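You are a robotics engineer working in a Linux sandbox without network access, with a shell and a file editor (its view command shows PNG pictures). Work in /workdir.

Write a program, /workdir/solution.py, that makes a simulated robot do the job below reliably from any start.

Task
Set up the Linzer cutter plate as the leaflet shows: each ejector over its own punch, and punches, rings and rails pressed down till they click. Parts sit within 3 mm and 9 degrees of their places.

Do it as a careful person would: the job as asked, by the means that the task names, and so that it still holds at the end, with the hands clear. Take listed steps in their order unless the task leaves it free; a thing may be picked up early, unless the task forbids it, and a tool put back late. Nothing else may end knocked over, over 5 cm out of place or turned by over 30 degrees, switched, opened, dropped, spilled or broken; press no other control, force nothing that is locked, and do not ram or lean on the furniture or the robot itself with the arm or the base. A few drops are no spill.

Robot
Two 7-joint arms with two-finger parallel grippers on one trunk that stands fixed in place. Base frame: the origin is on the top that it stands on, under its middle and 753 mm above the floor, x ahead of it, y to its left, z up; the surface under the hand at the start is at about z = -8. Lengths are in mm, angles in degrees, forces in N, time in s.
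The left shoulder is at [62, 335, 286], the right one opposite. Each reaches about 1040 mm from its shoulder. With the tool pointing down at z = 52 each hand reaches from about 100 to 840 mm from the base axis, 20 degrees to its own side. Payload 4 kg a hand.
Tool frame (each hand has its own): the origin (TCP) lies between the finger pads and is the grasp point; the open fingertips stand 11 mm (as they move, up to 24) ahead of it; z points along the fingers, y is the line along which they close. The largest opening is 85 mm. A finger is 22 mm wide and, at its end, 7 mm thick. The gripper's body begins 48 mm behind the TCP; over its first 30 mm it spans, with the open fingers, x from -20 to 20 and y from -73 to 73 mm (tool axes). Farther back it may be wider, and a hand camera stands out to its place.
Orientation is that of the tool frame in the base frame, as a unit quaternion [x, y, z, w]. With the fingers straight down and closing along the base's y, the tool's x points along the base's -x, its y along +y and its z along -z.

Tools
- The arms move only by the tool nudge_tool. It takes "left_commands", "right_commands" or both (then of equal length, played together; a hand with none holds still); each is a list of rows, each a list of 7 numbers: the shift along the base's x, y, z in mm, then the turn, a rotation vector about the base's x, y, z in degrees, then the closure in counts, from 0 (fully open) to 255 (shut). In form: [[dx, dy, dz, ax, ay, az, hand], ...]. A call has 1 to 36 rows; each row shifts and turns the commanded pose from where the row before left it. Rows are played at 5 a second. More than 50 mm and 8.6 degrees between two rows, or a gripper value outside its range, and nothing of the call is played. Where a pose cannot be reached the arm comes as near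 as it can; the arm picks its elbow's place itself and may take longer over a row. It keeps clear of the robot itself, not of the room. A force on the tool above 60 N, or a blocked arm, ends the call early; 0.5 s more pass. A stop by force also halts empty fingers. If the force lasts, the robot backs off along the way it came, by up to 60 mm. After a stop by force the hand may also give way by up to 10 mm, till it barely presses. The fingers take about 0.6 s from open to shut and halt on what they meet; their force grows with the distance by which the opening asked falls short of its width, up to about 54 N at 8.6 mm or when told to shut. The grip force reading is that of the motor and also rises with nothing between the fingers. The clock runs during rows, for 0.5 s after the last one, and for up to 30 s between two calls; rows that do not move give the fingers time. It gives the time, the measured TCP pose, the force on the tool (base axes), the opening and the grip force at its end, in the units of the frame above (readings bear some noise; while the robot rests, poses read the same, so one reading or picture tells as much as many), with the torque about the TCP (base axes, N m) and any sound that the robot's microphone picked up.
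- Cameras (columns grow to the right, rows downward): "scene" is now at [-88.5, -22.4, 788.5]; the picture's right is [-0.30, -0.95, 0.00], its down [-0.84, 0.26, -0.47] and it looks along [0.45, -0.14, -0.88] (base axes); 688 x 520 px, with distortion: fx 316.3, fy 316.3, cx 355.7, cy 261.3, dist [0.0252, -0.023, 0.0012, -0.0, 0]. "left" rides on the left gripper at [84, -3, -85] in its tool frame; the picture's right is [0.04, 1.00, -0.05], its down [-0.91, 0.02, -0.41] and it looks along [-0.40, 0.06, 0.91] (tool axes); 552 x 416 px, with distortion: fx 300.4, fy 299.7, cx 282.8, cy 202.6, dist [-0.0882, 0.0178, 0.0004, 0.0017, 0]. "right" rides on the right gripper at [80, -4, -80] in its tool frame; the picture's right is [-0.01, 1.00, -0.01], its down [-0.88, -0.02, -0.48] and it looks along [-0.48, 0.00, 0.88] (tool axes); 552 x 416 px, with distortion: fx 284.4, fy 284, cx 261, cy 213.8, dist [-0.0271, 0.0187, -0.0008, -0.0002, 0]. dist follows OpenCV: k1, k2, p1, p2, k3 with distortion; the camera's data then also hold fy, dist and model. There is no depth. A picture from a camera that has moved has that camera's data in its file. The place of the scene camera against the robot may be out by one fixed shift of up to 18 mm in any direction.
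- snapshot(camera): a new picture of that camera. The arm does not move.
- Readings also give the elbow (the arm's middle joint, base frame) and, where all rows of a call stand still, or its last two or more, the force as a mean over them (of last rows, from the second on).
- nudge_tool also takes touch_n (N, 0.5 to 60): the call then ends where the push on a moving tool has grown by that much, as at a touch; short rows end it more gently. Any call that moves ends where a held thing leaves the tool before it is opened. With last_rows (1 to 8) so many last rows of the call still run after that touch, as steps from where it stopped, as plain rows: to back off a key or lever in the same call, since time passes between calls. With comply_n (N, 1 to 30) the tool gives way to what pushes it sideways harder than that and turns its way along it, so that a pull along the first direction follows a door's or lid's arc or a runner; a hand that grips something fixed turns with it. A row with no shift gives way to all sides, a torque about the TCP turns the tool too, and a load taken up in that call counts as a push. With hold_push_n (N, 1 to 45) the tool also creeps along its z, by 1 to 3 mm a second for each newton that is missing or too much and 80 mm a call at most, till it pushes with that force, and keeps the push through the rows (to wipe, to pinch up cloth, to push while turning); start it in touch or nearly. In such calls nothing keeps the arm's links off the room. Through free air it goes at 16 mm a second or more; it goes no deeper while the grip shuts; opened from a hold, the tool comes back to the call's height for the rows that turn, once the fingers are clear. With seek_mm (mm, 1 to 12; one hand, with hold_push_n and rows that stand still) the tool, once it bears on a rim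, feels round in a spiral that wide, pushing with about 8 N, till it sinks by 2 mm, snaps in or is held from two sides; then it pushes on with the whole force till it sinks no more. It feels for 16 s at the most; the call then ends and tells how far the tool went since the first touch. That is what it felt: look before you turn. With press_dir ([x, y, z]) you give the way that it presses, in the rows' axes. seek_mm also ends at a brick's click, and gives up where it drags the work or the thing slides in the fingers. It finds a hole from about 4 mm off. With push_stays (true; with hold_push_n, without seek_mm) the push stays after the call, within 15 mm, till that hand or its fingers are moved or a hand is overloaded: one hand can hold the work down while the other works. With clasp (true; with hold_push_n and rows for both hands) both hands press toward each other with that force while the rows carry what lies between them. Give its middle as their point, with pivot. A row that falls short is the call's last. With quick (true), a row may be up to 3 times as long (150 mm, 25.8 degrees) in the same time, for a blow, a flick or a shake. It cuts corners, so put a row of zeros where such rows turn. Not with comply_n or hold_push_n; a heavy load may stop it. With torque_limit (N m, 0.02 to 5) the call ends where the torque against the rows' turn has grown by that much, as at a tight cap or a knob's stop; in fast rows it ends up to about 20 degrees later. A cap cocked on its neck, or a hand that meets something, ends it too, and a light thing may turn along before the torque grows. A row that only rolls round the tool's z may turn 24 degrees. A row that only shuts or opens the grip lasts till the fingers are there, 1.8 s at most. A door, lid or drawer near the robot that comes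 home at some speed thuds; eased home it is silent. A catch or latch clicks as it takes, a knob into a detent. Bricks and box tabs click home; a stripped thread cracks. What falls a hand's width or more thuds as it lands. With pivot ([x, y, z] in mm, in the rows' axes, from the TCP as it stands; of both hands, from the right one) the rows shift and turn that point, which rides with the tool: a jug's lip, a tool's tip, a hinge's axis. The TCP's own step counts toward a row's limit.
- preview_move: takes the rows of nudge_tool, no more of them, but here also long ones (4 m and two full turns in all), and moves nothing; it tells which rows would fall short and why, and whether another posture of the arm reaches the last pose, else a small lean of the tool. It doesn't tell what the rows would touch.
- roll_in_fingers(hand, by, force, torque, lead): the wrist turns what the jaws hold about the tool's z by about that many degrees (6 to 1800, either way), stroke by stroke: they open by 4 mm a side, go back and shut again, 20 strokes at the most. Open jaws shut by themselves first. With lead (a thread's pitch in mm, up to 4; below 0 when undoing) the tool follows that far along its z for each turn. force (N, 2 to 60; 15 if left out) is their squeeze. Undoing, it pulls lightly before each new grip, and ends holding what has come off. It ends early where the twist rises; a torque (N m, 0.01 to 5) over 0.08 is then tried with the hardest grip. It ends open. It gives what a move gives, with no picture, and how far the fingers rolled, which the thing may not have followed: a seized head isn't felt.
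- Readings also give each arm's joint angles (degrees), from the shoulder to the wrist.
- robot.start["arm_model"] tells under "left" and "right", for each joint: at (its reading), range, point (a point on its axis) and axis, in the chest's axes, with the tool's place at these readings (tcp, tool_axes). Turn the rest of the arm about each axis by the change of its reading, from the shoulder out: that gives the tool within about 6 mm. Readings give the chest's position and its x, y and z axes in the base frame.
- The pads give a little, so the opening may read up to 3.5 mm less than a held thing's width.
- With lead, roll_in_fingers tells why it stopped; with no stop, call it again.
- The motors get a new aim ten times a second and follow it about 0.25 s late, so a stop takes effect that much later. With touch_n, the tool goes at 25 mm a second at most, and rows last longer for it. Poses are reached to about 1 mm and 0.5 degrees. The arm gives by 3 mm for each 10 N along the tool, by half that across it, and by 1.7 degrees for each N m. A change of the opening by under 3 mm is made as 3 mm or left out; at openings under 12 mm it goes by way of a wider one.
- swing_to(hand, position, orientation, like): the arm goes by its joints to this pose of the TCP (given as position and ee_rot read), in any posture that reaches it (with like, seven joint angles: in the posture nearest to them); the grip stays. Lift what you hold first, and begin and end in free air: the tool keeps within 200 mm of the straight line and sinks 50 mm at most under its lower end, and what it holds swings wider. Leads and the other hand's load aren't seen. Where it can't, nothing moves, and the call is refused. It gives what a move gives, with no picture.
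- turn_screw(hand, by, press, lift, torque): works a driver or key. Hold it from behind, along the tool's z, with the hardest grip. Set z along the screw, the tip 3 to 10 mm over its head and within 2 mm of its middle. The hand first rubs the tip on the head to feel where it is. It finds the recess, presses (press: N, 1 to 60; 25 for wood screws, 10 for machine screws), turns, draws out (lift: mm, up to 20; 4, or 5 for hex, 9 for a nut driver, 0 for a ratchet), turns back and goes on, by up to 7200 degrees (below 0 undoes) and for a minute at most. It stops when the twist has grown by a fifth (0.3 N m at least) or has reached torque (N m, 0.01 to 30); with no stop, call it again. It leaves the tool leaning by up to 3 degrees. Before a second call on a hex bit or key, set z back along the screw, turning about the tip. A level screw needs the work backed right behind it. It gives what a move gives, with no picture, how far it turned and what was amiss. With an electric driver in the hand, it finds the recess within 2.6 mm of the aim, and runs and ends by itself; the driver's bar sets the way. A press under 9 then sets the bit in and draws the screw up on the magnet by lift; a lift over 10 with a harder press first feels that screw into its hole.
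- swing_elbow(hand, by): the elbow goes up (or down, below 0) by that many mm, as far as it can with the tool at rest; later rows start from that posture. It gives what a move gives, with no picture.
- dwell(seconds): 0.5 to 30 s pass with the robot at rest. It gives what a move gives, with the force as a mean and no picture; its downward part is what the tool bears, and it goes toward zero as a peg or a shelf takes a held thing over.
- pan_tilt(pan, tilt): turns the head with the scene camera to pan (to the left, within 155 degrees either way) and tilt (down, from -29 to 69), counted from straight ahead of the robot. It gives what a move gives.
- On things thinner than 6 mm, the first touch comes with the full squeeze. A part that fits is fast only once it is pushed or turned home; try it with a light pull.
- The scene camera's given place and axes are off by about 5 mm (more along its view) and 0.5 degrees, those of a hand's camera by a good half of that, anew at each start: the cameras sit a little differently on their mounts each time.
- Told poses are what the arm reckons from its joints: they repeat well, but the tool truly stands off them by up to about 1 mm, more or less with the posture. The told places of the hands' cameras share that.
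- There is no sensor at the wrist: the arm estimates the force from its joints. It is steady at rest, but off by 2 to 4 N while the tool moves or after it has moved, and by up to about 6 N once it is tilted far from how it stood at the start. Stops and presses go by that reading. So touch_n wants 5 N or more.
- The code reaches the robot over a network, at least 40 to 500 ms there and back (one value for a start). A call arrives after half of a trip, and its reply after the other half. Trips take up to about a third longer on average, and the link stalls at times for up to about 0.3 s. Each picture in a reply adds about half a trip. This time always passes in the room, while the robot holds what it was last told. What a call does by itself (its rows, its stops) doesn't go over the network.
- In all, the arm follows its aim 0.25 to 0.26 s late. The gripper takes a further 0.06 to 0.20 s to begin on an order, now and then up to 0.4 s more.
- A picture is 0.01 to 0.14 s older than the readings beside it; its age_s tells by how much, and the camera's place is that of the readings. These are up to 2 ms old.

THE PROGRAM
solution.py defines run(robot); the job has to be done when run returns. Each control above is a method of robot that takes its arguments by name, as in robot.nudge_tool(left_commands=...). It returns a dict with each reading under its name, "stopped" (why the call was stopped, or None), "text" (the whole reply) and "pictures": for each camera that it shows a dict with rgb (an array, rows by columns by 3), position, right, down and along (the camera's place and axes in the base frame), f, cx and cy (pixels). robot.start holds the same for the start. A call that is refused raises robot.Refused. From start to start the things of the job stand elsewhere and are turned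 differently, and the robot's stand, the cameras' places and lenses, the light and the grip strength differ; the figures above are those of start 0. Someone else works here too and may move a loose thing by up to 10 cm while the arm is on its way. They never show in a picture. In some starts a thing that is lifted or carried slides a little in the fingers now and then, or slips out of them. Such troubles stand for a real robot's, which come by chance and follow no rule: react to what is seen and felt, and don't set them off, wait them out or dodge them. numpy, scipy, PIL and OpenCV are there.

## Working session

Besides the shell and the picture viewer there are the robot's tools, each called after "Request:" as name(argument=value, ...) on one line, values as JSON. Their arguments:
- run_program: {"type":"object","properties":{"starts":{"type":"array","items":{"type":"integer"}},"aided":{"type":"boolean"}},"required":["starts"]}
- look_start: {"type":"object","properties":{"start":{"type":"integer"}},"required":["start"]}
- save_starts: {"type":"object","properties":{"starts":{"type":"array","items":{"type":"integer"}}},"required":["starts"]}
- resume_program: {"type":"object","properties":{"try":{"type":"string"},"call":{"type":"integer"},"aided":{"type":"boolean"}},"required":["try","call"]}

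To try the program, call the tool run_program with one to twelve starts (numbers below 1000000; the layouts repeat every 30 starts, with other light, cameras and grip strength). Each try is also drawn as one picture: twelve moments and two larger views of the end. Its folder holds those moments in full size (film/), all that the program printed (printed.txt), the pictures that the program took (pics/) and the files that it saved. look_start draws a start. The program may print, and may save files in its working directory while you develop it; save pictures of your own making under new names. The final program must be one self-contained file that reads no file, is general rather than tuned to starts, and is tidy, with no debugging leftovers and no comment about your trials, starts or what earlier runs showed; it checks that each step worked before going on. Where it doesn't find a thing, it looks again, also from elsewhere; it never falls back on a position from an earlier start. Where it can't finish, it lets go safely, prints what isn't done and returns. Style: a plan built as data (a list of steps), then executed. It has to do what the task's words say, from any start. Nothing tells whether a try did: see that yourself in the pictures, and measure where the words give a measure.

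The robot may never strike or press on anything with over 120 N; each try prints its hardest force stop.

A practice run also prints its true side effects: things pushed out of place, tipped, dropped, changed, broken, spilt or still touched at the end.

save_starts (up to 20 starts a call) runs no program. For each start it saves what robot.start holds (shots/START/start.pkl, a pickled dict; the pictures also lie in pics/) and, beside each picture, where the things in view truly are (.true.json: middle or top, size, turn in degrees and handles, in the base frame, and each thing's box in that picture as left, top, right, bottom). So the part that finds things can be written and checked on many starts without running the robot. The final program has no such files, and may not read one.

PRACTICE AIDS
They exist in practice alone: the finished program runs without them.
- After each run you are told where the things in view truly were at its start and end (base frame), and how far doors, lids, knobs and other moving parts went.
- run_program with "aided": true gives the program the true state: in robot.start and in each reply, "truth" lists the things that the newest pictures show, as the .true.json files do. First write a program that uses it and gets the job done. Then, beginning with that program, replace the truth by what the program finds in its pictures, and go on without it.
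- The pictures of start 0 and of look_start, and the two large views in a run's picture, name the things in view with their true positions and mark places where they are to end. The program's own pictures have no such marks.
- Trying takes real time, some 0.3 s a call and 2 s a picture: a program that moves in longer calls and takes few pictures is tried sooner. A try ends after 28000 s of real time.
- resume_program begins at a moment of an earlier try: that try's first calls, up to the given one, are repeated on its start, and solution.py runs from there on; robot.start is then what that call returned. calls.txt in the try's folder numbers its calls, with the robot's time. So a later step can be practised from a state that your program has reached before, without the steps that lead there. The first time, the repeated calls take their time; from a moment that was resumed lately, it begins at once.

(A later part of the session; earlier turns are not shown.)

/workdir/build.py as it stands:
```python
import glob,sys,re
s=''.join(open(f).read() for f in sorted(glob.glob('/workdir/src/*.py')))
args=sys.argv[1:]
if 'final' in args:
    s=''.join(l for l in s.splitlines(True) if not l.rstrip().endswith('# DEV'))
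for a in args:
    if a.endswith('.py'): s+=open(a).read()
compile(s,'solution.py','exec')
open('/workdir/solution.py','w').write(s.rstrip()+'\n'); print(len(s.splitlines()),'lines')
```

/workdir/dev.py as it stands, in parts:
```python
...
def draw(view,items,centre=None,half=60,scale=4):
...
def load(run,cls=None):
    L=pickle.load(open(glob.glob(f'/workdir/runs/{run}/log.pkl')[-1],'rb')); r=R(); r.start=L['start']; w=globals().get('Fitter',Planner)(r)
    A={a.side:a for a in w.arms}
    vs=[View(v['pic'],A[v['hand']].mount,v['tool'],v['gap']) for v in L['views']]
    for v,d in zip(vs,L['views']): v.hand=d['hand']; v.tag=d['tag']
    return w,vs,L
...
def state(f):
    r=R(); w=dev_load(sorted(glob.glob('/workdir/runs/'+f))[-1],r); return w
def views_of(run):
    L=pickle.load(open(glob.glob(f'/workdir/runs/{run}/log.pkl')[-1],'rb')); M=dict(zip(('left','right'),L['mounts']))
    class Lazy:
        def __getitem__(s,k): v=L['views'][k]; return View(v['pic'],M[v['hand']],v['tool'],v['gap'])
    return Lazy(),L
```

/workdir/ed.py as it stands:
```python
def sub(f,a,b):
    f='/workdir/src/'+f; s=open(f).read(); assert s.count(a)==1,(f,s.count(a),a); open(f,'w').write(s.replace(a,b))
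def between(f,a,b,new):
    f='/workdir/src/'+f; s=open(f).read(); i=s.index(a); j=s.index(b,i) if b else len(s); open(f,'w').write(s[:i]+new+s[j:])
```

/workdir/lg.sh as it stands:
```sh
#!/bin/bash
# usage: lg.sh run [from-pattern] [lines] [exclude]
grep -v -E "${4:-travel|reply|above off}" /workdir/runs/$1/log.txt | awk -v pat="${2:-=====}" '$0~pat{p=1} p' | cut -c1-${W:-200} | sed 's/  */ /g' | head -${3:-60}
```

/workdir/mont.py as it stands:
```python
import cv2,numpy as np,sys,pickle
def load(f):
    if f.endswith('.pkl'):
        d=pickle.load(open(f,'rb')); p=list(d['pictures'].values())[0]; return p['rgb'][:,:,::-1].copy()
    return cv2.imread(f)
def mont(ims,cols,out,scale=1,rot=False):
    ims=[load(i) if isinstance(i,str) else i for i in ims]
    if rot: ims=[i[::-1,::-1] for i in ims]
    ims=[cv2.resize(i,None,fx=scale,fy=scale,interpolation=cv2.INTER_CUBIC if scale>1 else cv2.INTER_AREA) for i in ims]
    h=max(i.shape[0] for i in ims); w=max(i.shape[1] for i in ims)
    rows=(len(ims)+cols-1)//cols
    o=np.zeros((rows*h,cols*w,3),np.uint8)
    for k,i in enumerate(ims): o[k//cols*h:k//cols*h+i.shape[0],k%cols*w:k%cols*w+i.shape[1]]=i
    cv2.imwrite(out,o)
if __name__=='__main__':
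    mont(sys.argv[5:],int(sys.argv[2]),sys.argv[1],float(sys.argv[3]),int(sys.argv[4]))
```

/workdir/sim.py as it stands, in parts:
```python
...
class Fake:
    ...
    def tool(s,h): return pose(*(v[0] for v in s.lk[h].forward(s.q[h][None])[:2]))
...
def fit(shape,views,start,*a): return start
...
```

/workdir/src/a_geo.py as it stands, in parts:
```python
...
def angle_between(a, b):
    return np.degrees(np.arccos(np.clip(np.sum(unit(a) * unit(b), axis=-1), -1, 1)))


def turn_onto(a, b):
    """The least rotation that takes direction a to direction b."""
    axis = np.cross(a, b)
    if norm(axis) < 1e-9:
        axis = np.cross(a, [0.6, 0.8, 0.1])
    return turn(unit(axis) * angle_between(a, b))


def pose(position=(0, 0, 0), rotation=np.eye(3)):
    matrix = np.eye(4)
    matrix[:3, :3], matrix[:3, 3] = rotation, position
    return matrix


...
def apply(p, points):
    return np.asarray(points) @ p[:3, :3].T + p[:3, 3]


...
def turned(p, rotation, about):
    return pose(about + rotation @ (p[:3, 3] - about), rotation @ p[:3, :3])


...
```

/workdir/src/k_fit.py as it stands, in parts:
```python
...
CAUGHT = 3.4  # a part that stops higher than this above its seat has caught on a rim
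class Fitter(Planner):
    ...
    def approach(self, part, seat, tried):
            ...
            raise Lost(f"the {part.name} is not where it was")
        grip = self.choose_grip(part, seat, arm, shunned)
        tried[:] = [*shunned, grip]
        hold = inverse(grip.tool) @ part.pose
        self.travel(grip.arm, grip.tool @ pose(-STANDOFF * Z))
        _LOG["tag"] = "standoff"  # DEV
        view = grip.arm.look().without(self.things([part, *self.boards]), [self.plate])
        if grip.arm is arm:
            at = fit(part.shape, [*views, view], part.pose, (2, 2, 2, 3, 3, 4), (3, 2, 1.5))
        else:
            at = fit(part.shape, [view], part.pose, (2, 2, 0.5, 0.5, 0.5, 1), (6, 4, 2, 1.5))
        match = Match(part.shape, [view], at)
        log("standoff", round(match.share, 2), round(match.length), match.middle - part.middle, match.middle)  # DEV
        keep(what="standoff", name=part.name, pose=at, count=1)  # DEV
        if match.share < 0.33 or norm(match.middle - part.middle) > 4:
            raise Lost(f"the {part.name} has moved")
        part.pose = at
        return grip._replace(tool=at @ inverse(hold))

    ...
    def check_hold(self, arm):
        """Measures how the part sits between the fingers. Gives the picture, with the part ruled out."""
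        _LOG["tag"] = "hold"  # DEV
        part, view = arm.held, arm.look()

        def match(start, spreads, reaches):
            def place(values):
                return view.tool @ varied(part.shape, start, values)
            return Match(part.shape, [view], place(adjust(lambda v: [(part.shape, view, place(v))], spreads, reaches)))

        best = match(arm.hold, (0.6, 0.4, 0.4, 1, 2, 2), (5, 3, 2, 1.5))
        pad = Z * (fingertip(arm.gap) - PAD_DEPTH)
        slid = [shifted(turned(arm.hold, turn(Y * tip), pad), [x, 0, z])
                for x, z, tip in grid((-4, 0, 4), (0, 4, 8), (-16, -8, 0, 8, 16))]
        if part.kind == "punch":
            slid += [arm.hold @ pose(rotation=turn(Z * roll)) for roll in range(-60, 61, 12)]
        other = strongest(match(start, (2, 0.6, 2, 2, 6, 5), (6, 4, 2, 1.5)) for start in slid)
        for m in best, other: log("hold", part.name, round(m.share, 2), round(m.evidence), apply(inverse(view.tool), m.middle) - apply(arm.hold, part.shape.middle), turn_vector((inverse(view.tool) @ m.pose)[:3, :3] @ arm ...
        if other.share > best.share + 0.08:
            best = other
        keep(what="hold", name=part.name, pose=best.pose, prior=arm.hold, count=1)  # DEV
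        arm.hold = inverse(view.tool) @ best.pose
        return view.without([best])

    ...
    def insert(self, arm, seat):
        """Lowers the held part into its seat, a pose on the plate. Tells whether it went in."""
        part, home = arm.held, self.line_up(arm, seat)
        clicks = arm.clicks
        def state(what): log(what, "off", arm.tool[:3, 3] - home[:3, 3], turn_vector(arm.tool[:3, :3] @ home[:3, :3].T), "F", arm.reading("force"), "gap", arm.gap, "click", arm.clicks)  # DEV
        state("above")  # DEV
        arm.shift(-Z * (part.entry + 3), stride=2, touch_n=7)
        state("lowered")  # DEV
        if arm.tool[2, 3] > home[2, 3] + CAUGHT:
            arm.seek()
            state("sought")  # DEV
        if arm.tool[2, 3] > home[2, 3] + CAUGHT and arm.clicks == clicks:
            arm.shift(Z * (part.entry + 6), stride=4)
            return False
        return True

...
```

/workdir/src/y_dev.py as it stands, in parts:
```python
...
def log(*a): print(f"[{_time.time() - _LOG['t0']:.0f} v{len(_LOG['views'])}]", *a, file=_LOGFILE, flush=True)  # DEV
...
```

```bash
cd /workdir && cat > sm.py <<'E'
import sys,glob,re
for pat in sys.argv[1:]:
  for d in sorted(glob.glob(f'/workdir/runs/{pat}')):
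    L=open(d+'/log.txt').read(); heard=' '.join(re.findall(r"heard: ([^']*)'",L))
    from collections import Counter
    clicks=[round(float(m.split()[-1])) for m in re.findall(r"press \d+ -?\d+ F \[([^\]]*)\].*True",L)]
    slid=[m for m in re.findall(r"press \d+ .*drift \[([^\]]*)\]",L) if sum(float(x)**2 for x in m.split())>9]
    print(d[14:],re.findall(r'^\[(\d+)',L,re.M)[-1]+'s',dict(Counter(re.findall(r'\w+',heard))),'F',clicks,'slid',len(slid),'sought',L.count('sought'),'above',L.count('above off'),'closed',L.count('closed'),'detour',L.count('detour'),'joints',L.count('by joints'),'refused',L.count('refused'),'limit',L.count('limit at'),'blocked',L.count('blocked'))
E
python3 sm.py '019*'; grep -B14 "does not stand" runs/019_start87/log.txt | cut -c1-230 | sed 's/  */ /g'; grep -A14 "does not stand" runs/019_start87/log.txt | grep -v travel | cut -c1-230 | sed 's/  */ /g'
```

```text
019_start62 1478s {'snap': 8} F [11, 20, 8, 22, 25, 29, 10] slid 0 sought 1 above 12 closed 18 detour 0 joints 5 refused 0 limit 0 blocked 0
019_start82 1177s {'snap': 8} F [31, 41, 34, 35, 41, 34, 22, 20] slid 0 sought 1 above 12 closed 16 detour 0 joints 11 refused 0 limit 0 blocked 0
019_start87 1733s {'snap': 8} F [22, 21, 20, 21, 18, 21, 28, 27] slid 1 sought 1 above 13 closed 21 detour 0 joints 5 refused 0 limit 0 blocked 0
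019_start89 1615s {'snap': 8} F [40, 37, 38, 28, 21, 30, 19, 28] slid 0 sought 1 above 13 closed 19 detour 0 joints 4 refused 0 limit 0 blocked 3
[380 v27] hold heart punch 0.74 71 [-3.64 0.37 0.35] [-0.31 -6.67 -0.74] gap 22.1
[380 v27] plate 0.82 1906 [ 0.28 -0.08 0.43] -0.16
[384 v27] travel left [ 361.56 -276.89 86.81] 2 [ 65. 57. -0. 55. 3. 62. -22.] [-3. 0. -7. -0. 7. 1. -3.] 2.0
[389 v27] above off [0.04 0.19 8.31] [-0.03 0.02 -0.19] F [ 0.4 -1. -0.4] gap 22.1 click 1
[391 v27] reply left nudge_tool 4 {'touch_n': 7} 274.5 [361.1, -277.0, 50.7] F [-1.0, 1.5, 4.7] gap 22.1 []
[391 v27] lowered off [-0.46 -0.11 2.21] [ 0.08 -0.03 -0.18] F [-1. 1.5 4.7] gap 22.1 click 1
[397 v28] plate 0.85 1948 [ 0.02 -0.02 -0.1 ] 0.09
[397 v28] seated? heart punch 0.44 [ 0.26 -0.28 1.11] [-0.14 0.27 1.09] click 1 0.15290389499392162
[400 v28] travel left [ 356.51 -259.86 145.33] 14 [ 58. 52. -0. 55. -11. 68. -110.] [ 3. 0. 8. 0. -6. 1. 3.] 0.0
[401 v29] plate 0.83 3441 [ 0.09 -0.09 0.13] -0.02
[401 v29] seated? heart punch 0.34 [-0.57 0.27 0.25] [-0.66 -0.32 -1.96] click 1 0.21222308076735483
[407 v29] travel left [ 354.68 -298.76 145.33] 27 [70. 70. 0. 18. 11. 96. 75.] [ -1. 1. -12. -2. 11. 1. -2.] 2.0
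[408 v30] plate 0.82 5087 [-0.14 -0.03 -0.2 ] -0.0
[408 v30] seated? heart punch 0.32 [-0.53 0.42 0.35] [-0.6 -0.49 -2.06] click 1 0.2528584876809035
[408 v30] TROUBLE the heart punch does not stand in its seat
[408 v30] TROUBLE the heart punch does not stand in its seat
[429 v33] assign heart punch [ 353. -271. 28.] 0.68 1.4 [(0.3, -0.2)]
[431 v33] grip heart punch tilt 89 stand right cost 9.2 w 23.2 open 37.2 z [-0.48 0.51 -0.72] x [ 0.49 -0.52 -0.7 ] goal [410. -70. 11.]
[443 v35] inspect heart punch right {'heart punch': (0.58, 1.04), 'diamond punch': (0.42, 0.33)} moved [-1.03 1.88 -4.01] [0.29, 0.77]
[443 v35] ends heart punch 92 [None, None]
[444 v35] grip heart punch tilt 92 stand right cost 11.3 w 21.6 open 35.6 z [-0.51 0.52 -0.68] x [ 0.45 -0.52 -0.73] goal [410. -70. 11.]
[449 v36] standoff 0.64 119 [ 0.44 -0.69 0.98] [ 352.03 -270.1 24.83]
[453 v36] reply right nudge_tool 6 {'touch_n': 12} 343.0 [365.6, -278.3, 44.6] F [0.0, -0.8, 0.1] gap 35.6 []
```

View /workdir/runs/019_start87/film.png

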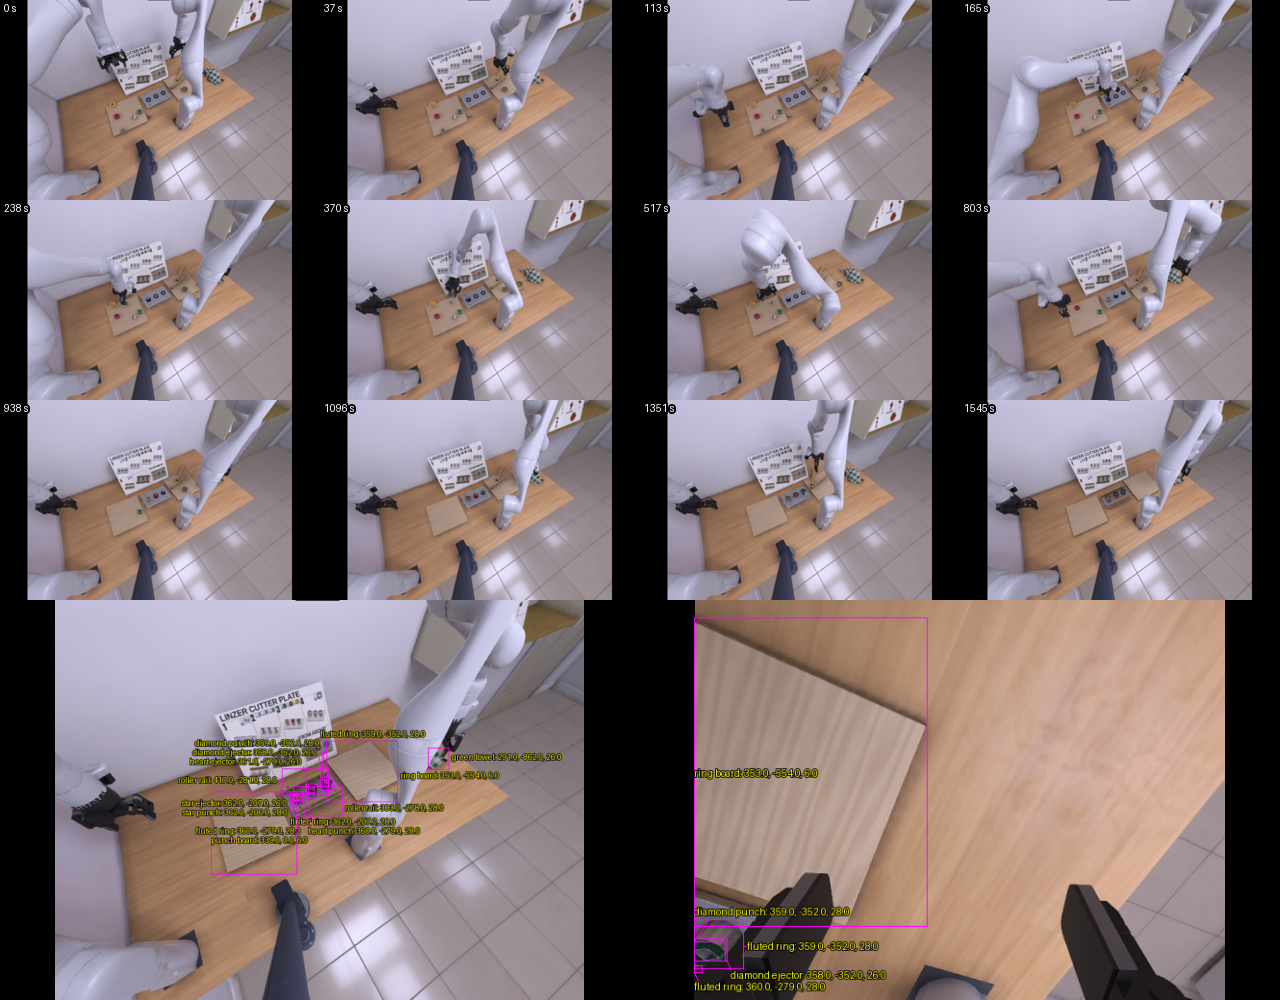

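```bash
cd /workdir && ./lg.sh 019_start87 "===== heart punch" 32 | cut -c1-200; cat > x1.py <<'E'
exec(open('dev.py').read())
V,L=views_of('019_start87'); w=state('019_start87/state*')
p=[p for p in w.parts if p.name=='heart punch'][0]; ims=[]
for n in L['notes']:
    if 25<=n['n']<=29 and n['name']==p.name:
        v=V[n['n']-1]; c=apply(n['pose'],p.shape.middle); ims+= [draw(v,[(p.shape,n['pose'])],c,75,2)]; print(n['n'],n['what'])
cv2.imwrite('v/a.png',np.hstack(ims))
E
python3 x1.py
```

```text
[283 v19] ===== heart punch in its pocket call 82
[289 v19] grip heart punch tilt 95 stand left cost 4.9 w 24.4 open 38.4 z [-0.57 -0.08 -0.82] x [ 0.81 0.12 -0.57] goal [410. -39. 11.]
[300 v21] inspect heart punch left {'heart punch': (0.67, 1.57), 'diamond punch': (0.49, 0.66)} moved [0.49 0.04 0.29] [0.58, 0.76]
[300 v21] ends heart punch 90 [0.12717906672044244, 0.0164795568430276]
[301 v21] grip heart punch tilt 90 stand left cost 5.1 w 24.4 open 38.4 z [-0.5 -0.07 -0.86] x [ 0.85 0.13 -0.5 ] goal [410. -39. 11.]
[305 v22] standoff 0.76 250 [-0.04 -0.02 -0.1 ] [217.6 67.13 23.28]
[311 v22] closed heart punch 24.4 expected 24.4 F [ 0.1 -2.2 1.5] 40.3
[333 v23] hold heart punch 0.73 74 [-0.07 0.01 0.01] [-0.25 1.55 -0.57] gap 24.4
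[333 v23] hold heart punch 0.84 98 [-4.39 -0.04 4.85] [-0.72 0.33 0.51] gap 24.4
[345 v23] grip heart punch tilt 0 seat left cost 1.2 w 21.6 open 35.6 z [ 0. 0. -1.] x [0.18 0.98 0. ] goal [ 359. -279. 12.]
[361 v25] inspect heart punch left {'heart punch': (0.59, 1.16), 'diamond punch': (0.32, -0.13)} moved [2.18 1.78 1.02] [0.58, 0.6]
[361 v25] ends heart punch 4 [0.1892493897190337, None]
[361 v25] grip heart punch tilt 4 seat left cost 1.6 w 21.6 open 35.6 z [ 0.06 0.01 -1. ] x [ 1. -0.06 0.06] goal [ 359. -279. 12.]
[365 v26] standoff 0.63 234 [ 0.07 -0.14 -0.08] [411.44 -39.02 25.52]
[370 v26] closed heart punch 22.1 expected 21.6 F [-1.5 -1.4 1.3] 40.8
[380 v27] hold heart punch 0.5 29 [-1.31 0.35 -0.44] [0.22 0.16 0.7 ] gap 22.1
[380 v27] hold heart punch 0.74 71 [-3.64 0.37 0.35] [-0.31 -6.67 -0.74] gap 22.1
[380 v27] plate 0.82 1906 [ 0.28 -0.08 0.43] -0.16
[391 v27] lowered off [-0.46 -0.11 2.21] [ 0.08 -0.03 -0.18] F [-1. 1.5 4.7] gap 22.1 click 1
[397 v28] plate 0.85 1948 [ 0.02 -0.02 -0.1 ] 0.09
[397 v28] seated? heart punch 0.44 [ 0.26 -0.28 1.11] [-0.14 0.27 1.09] click 1 0.15290389499392162
[401 v29] plate 0.83 3441 [ 0.09 -0.09 0.13] -0.02
[401 v29] seated? heart punch 0.34 [-0.57 0.27 0.25] [-0.66 -0.32 -1.96] click 1 0.21222308076735483
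[408 v30] plate 0.82 5087 [-0.14 -0.03 -0.2 ] -0.0
[408 v30] seated? heart punch 0.32 [-0.53 0.42 0.35] [-0.6 -0.49 -2.06] click 1 0.2528584876809035
[408 v30] TROUBLE the heart punch does not stand in its seat
[429 v33] assign heart punch [ 353. -271. 28.] 0.68 1.4 [(0.3, -0.2)]
[431 v33] grip heart punch tilt 89 stand right cost 9.2 w 23.2 open 37.2 z [-0.48 0.51 -0.72] x [ 0.49 -0.52 -0.7 ] goal [410. -70. 11.]
[443 v35] inspect heart punch right {'heart punch': (0.58, 1.04), 'diamond punch': (0.42, 0.33)} moved [-1.03 1.88 -4.01] [0.29, 0.77]
[443 v35] ends heart punch 92 [None, None]
[444 v35] grip heart punch tilt 92 stand right cost 11.3 w 21.6 open 35.6 z [-0.51 0.52 -0.68] x [ 0.45 -0.52 -0.73] goal [410. -70. 11.]
[449 v36] standoff 0.64 119 [ 0.44 -0.69 0.98] [ 352.03 -270.1 24.83]
25 inspect
26 standoff
27 hold
28 verify
29 verify
```

View /workdir/v/a.png

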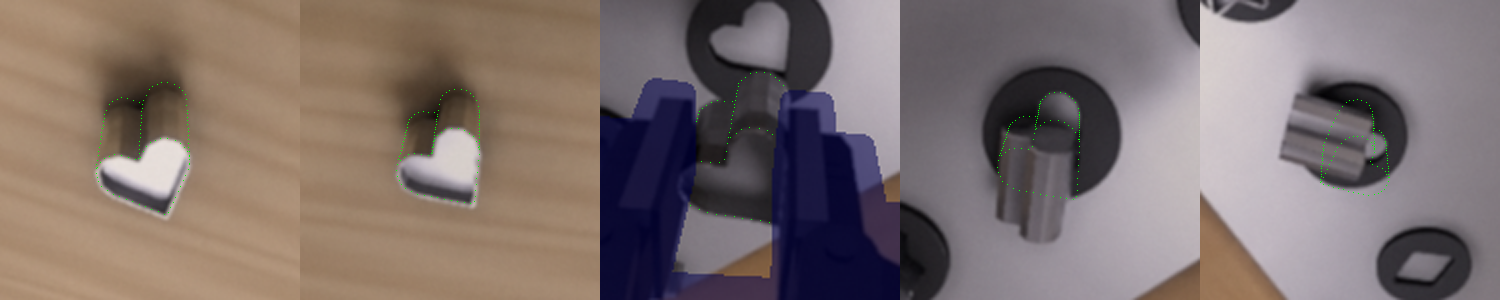

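```bash
cd /workdir && cat src/e_match.py | sed -n 1,133p; sed -n 1,91p src/a_geo.py
```

```text
# --------------------------------------------------------------------------- matching shapes to pictures

CHANCE = 0.35  # the belief in an edge below which it counts against a match


def belief(contrast):
    return contrast ** 2 / (contrast ** 2 + 6.0)


def nearest_edges(view, pixels, normals, reach):
    """Offset to the likeliest picture edge along each normal, and the belief in it."""
    offsets = np.arange(-np.ceil(reach) - 0.5, np.ceil(reach) + 1, 0.5)
    profile = view.contrast(pixels, normals, offsets)
    left, mid, right = profile[:, :-2], profile[:, 1:-1], profile[:, 2:]
    merit = np.sqrt(mid) * belief(mid) * (mid >= left) * (mid > right) * np.exp(-(offsets[1:-1] / reach) ** 2)
    best = np.arange(len(pixels)), merit.argmax(1)
    bend = np.minimum(left[best] + right[best] - 2 * mid[best], -1e-6)
    offset = offsets[1:-1][best[1]] + np.clip(0.25 * (left[best] - right[best]) / bend, -0.25, 0.25)
    return offset, belief(mid[best]) * (merit[best] > 0)


def adjust(sightings, spreads, reaches):
    """Fits parameters so that the shapes' edges lie on the pictures' edges.

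    sightings(parameters) lists (shape, view, pose); such a pose may stretch its shape.
    `spreads` are the parameters' expected errors, `reaches` the search widths in pixels, one a round.
    """
    spreads = np.asarray(spreads, float)
    values = np.zeros(len(spreads))
    for reach in reaches:
        rows, misses, weights = [], [], []
        variants = [sightings(values + step) for step in 0.01 * np.eye(len(values))]
        for k, (shape, view, at) in enumerate(sightings(values)):
            index, pixels, normals, lengths = view.edges(shape, at)
            if len(index):
                miss, trust = nearest_edges(view, pixels, normals, reach)
                moved = np.array([apply(variant[k][2], shape.points[index]) for variant in variants])
                rows.append(((view.project(moved) - pixels) * normals).sum(-1).T * 100)
                misses.append(miss)
                weights.append(trust * np.minimum(lengths, 6) / 6)
        if not rows:
            break
        rows, misses, weights = np.vstack(rows), np.concatenate(misses), np.concatenate(weights)
        step = np.zeros(len(values))
        for _ in range(3):
            w = weights / (1 + ((misses - rows @ step) / (0.35 * reach)) ** 2)
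            step = np.linalg.solve((rows.T * w) @ rows + np.diag(spreads ** -2),
                                   rows.T @ (w * misses) - values / spreads ** 2)
        values = values + step
    return values


def varied(shape, at, values):
    """The pose shifted by the first three values and turned about the shape's middle by the next three."""
    return shifted(turned(at, turn(values[3:6]), apply(at, shape.middle)), values[:3])


def fit(shape, views, start, spreads=(5, 5, 3, 8, 8, 15), reaches=(4, 3, 2, 1.5, 1.5)):
    values = adjust(lambda v: with_views(shape, views, varied(shape, start, v)), spreads, reaches)
    return varied(shape, start, values)


def with_views(shape, views, at):
    return [(shape, view, at) for view in views]


class Match(Thing):
    """How well the pictures bear out a pose: the share of its edges that they show, and the sum of evidence."""

    def __init__(self, shape, views, at):
        super().__init__("match", shape, at)
        self.length = found = 1e-6
        for view in views:
            index, pixels, normals, lengths = view.edges(shape, at)
            if len(index):
                offset, trust = nearest_edges(view, pixels, normals, 1.5)
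                lengths = lengths / overlap(pixels, normals, lengths)
                self.length += lengths.sum()
                found += lengths @ (trust * np.exp(-(offset / 1.5) ** 2))
        self.share, self.evidence = found / (self.length + 1), found - CHANCE * self.length
        self.merit = (self.share - CHANCE) * self.length ** 0.25


def overlap(pixels, normals, lengths):
    """How many model edges fall together at each of these edge points."""
    a, b = cKDTree(pixels).query_pairs(lengths.max() + 1, output_type="ndarray").T
    apart = pixels[a] - pixels[b]
    across, along = (apart * normals[a]).sum(1), (apart * normals[a, ::-1] * [1, -1]).sum(1)
    common = np.clip((lengths[a] + lengths[b]) / 2 - abs(along), 0, np.minimum(lengths[a], lengths[b]))
    common *= np.exp(-(across / 1.8) ** 2) * (normals[a] * normals[b]).sum(1) ** 8
    return 1 + (np.bincount(a, common, len(pixels)) + np.bincount(b, common, len(pixels))) / (lengths + 1e-6)


def edge_maps(view, middle, half, step, directions=12):
    """Evidence for edges of each direction, on a level grid about the middle."""
    cells = np.arange(-half, half + 1) * step
    points = middle + grid(cells, cells, [0])
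    pixels = view.project(points)
    shown = view.shows(pixels)
    maps = np.zeros((directions, len(points)), np.float32)
    if shown.any():
        rates = np.array([view.project(points[shown] + axis) - pixels[shown] for axis in (X, Y)])
        slack = 0.6 * step * np.median(norm(rates))
        offsets = np.linspace(-slack, slack, int(1.5 * slack) + 2)
        for k, way in enumerate(polar(1, np.arange(directions) * 180 / directions)):
            normals = unit(np.tensordot(way, rates, 1)[:, ::-1] * [1, -1])
            maps[k, shown] = belief(view.contrast(pixels[shown], normals, offsets).max(1)) - CHANCE
    return maps.reshape(directions, len(cells), len(cells))


def scan(guesses, views, reach, step):
    """Slides each guess (shape, pose) over the table. Gives (evidence, shape, pose) at its best place, best first."""
    middles = np.array([apply(at, shape.middle) for shape, at in guesses])
    middle, count = middles.mean(0), int(reach / step)
    rim = int((1.5 * max(shape.radius for shape, _ in guesses) + norm(middles - middle).max()) / step)
    scores = np.zeros((len(guesses), 2 * count + 1, 2 * count + 1), np.float32)
    for view in views:
        maps, eye = edge_maps(view, middle, count + rim, step), view.eye
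        if not maps.any():
            continue
        windows = np.lib.stride_tricks.sliding_window_view(maps, scores.shape[1:], axis=(1, 2))
        for score, (shape, at) in zip(scores, guesses):
            index = shape.visible((eye - at[:3, 3]) @ at[:3, :3])
            rays = apply(at, [shape.points[index], shape.points[index] + shape.along[index]]) - eye
            near, far = (eye - middle + rays * (middle[2] - eye[2]) / rays[..., 2:])[..., :2]
            bins = np.round(heading((far - near).T) * len(maps) / 180).astype(int) % len(maps)
            i, j = np.clip(np.round(near / step).astype(int) + rim, 0, 2 * rim).T
            score += np.tensordot(np.float32(norm(far - near) * shape.length[index]), windows[bins, i, j], 1)
    shifts = (np.array(np.unravel_index(scores.reshape(len(scores), -1).argmax(1), scores.shape[1:])).T - count) * step
    found = [(score.max(), shape, shifted(at, [*shift, 0])) for score, (shape, at), shift in zip(scores, guesses, shifts)]
    return sorted(found, key=lambda entry: -entry[0])


"""Sets up the Linzer cutter plate: punches, ejectors, fluted rings and roller rails.

Every part is a prism. Its pose is found by matching its edges to the hand cameras' pictures,
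first where it lies, then between the fingers, and at last on the plate.
Lengths are in mm. A pose is a 4 x 4 matrix; a part's origin is the middle of its underside.
"""
import re
from collections import namedtuple
from copy import copy
from functools import lru_cache
from itertools import permutations

import cv2
import numpy as np
from scipy import ndimage
from scipy.spatial import ConvexHull, cKDTree
from scipy.spatial.transform import Rotation

# --------------------------------------------------------------------------- geometry

X, Y, Z = np.eye(3)
DOWN = np.diag([-1.0, 1.0, -1.0])


def norm(v):
    return np.linalg.norm(v, axis=-1)


def unit(v):
    v = np.asarray(v, float)
    return v / np.maximum(norm(v), 1e-9)[..., None]


def turn(vector):
    """Rotation matrices from rotation vectors in degrees."""
    vector = np.asarray(vector, float)
    flat = Rotation.from_rotvec(np.radians(vector).reshape(-1, 3)).as_matrix()
    return flat.reshape(vector.shape[:-1] + (3, 3))


def turn_vector(matrix):
    return Rotation.from_matrix(matrix).as_rotvec(degrees=True)


def angle_between(a, b):
    return np.degrees(np.arccos(np.clip(np.sum(unit(a) * unit(b), axis=-1), -1, 1)))


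def turn_onto(a, b):
    """The least rotation that takes direction a to direction b."""
    axis = np.cross(a, b)
    if norm(axis) < 1e-9:
        axis = np.cross(a, [0.6, 0.8, 0.1])
    return turn(unit(axis) * angle_between(a, b))


def pose(position=(0, 0, 0), rotation=np.eye(3)):
    matrix = np.eye(4)
    matrix[:3, :3], matrix[:3, 3] = rotation, position
    return matrix


def inverse(p):
    return pose(-p[:3, :3].T @ p[:3, 3], p[:3, :3].T)


def apply(p, points):
    return np.asarray(points) @ p[:3, :3].T + p[:3, 3]


def shifted(p, shift):
    return pose(p[:3, 3] + shift, p[:3, :3])


def turned(p, rotation, about):
    return pose(about + rotation @ (p[:3, 3] - about), rotation @ p[:3, :3])


def heading(v):
    return np.degrees(np.arctan2(v[1], v[0]))


def polar(radius, degrees):
    a = np.radians(degrees)
    return np.stack([radius * np.cos(a), radius * np.sin(a)], axis=-1)


def grid(*axes):
    return np.stack(np.meshgrid(*axes, indexing="ij"), axis=-1).reshape(-1, len(axes)).astype(float)
```

```bash
cd /workdir && cat > x1.py <<'E'
exec(open('dev.py').read())
from collections import defaultdict
D=defaultdict(list)
for f in glob.glob('runs/01[689]*/log.pkl'):
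    L=pickle.load(open(f,'rb'))
    for n in L['notes']:
        if n['what']=='standoff':
            t=angle_between(n['pose'][:3,2],Z); D[n['name'].split()[-1]].append(round(t,1))
for k,v in D.items(): print(k,sorted(v))
E
python3 x1.py; grep -h -E "lowered|sought" runs/01[89]*/log.txt | sed 's/  */ /g' | grep -B1 sought | cut -c1-150
```

```text
punch [0.3, 0.3, 0.4, 0.4, 0.6, 0.6, 0.6, 0.6, 0.6, 0.6, 0.6, 0.7, 0.7, 0.8, 0.8, 0.9, 0.9, 1.0, 1.0, 1.2, 1.3, 1.4, 1.4, 2.0, 4.0, 4.0, 88.9, 89.0, 89.5, 89.6, 89.8, 89.8, 89.9, 90.0, 90.0, 90.1, 90.1, 90.2, 90.2, 90.3, 90.3, 90.3, 90.4, 90.4, 90.5, 90.6, 90.7, 90.7, 91.1, 91.2, 91.3, 91.9, 92.0, 179.2, 179.4]
ejector [0.1, 0.2, 0.2, 0.3, 0.3, 0.3, 0.3, 0.3, 0.3, 0.3, 0.4, 0.4, 0.5, 0.5, 0.5, 0.5, 0.5, 0.7, 0.7, 0.7, 0.8, 0.8, 0.9, 0.9, 0.9, 0.9, 1.5, 21.0]
ring [0.0, 0.1, 0.2, 0.3, 0.4, 0.4, 0.4, 0.4, 0.5, 0.5, 0.5, 0.6, 0.6, 0.6, 0.6, 0.6, 0.6, 0.6, 0.7, 0.7, 0.7, 0.7, 0.7, 0.7, 0.8, 0.9, 1.7, 16.2, 18.3, 18.7, 19.6, 19.9]
rail [0.2, 0.2, 0.2, 0.2, 0.2, 0.2, 0.2, 0.3, 88.3, 89.6, 89.7, 89.7, 89.8, 89.9, 90.0, 90.0, 90.1]
[458 v42] lowered off [0.2 0.12 4.55] [-0.13 0.35 -0.13] F [-0.4 1. 0.5] gap 22.4 click False
[487 v42] sought off [-0.6 0.62 1.85] [-0.68 0.19 -0.38] F [ 4.4 -3.7 1.1] gap 22.4 click False
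--
[876 v77] lowered off [-0.43 -0.27 4.27] [ 0.13 -0.11 0.15] F [ 0.3 -2. -0.1] gap 49.1 click False
[937 v77] sought off [-0.03 -0.27 1.37] [ 0.48 -0.18 -0.08] F [1.9 4.5 1.6] gap 49.1 click False
--
[1156 v87] lowered off [0.59 0.66 5.2 ] [0.24 0.06 0.02] F [ 0.5 2. -0.7] gap 49.1 click False
[1217 v87] sought off [0.69 0.96 2.6 ] [0.22 0.22 0.27] F [-2.1 1.3 3.2] gap 49.1 click False
--
[685 v49] lowered off [ 1.05 -0.27 23.34] [ 0.15 0.1 -0.1 ] F [ 0. -0.1 0.4] gap 41.2 click 2
[723 v49] sought off [-2.45 0.43 0.44] [-0.17 0.06 -0.26] F [ 0.4 -2.5 2.9] gap 41.2 click 2
--
[704 v59] lowered off [ 0.57 -0.77 24.57] [-0.1 -0.47 0.39] F [-0.1 2.9 1.9] gap 45.6 click 2
[716 v59] sought off [ 0.37 -1.67 -0.03] [-0.23 -0.56 0.39] F [1.5 2.6 0.4] gap 45.6 click 2
--
[1025 v80] lowered off [-0.19 0.05 22.07] [-0.33 -0.1 0.09] F [-0.4 -0.9 -0.4] gap 41.6 click 1
[1034 v80] sought off [ 0.71 -0.15 0.17] [ 0.28 0.43 -0.13] F [-1.7 -1.3 1.1] gap 41.6 click 1
--
[261 v18] lowered off [ 0.16 -0.41 4.3 ] [0.07 0.02 0.39] F [-1.8 -0.2 5.4] gap 25.2 click 0
[290 v18] sought off [ 0.06 -1.71 0.9 ] [ 0.61 -0.22 0.47] F [0.2 1.2 4.8] gap 25.2 click 0
```

```bash
cd /workdir && cat > e1.py <<'E'
from ed import *
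sub('e_match.py','def with_views(','''def refit(part, views, spreads, reaches):
    """A resting part's pose, refined. If it stands nearly upright, it stands quite upright."""
    at, spreads = part.pose, np.array(spreads, float)
    if abs(part.tilt - 90) > 83:
        at = turned(at, turn_onto(at[:3, 2], Z * at[2, 2]), part.middle + Z * part.shape.height / 2)
        spreads[3:5] = 0.01
    return fit(part.shape, views, at, spreads, reaches)


def with_views(''')
sub('k_fit.py','fit(part.shape, [*views, view], part.pose, (2, 2, 2, 3, 3, 4), (3, 2, 1.5))','refit(part, [*views, view], (2, 2, 2, 3, 3, 4), (3, 2, 1.5))')
sub('k_fit.py','fit(part.shape, [view], part.pose, (2, 2, 0.5, 0.5, 0.5, 1), (6, 4, 2, 1.5))','refit(part, [view], (2, 2, 0.5, 0.5, 0.5, 1), (6, 4, 2, 1.5))')
sub('k_fit.py','''        if arm.tool[2, 3] > home[2, 3] + CAUGHT and arm.clicks == clicks:
''','''        if part.kind == "punch":
            self.check_hold(arm)
        tipped = angle_between(arm.load.pose[:3, 2], Z) > 10
        if (tipped or arm.tool[2, 3] > home[2, 3] + CAUGHT) and arm.clicks == clicks:
            log("NOT IN", "tipped" * tipped)  # DEV
''')
sub('k_fit.py','"tipped" * tipped','tipped')
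E
python3 e1.py && python3 build.py && python3 sim.py 3
```

```text
1941 lines
3 done 11 29s rows 2378 swings 23 detours 0 short 0 carries 19 high [111 118 127] rows 243 defl 34 {}
```

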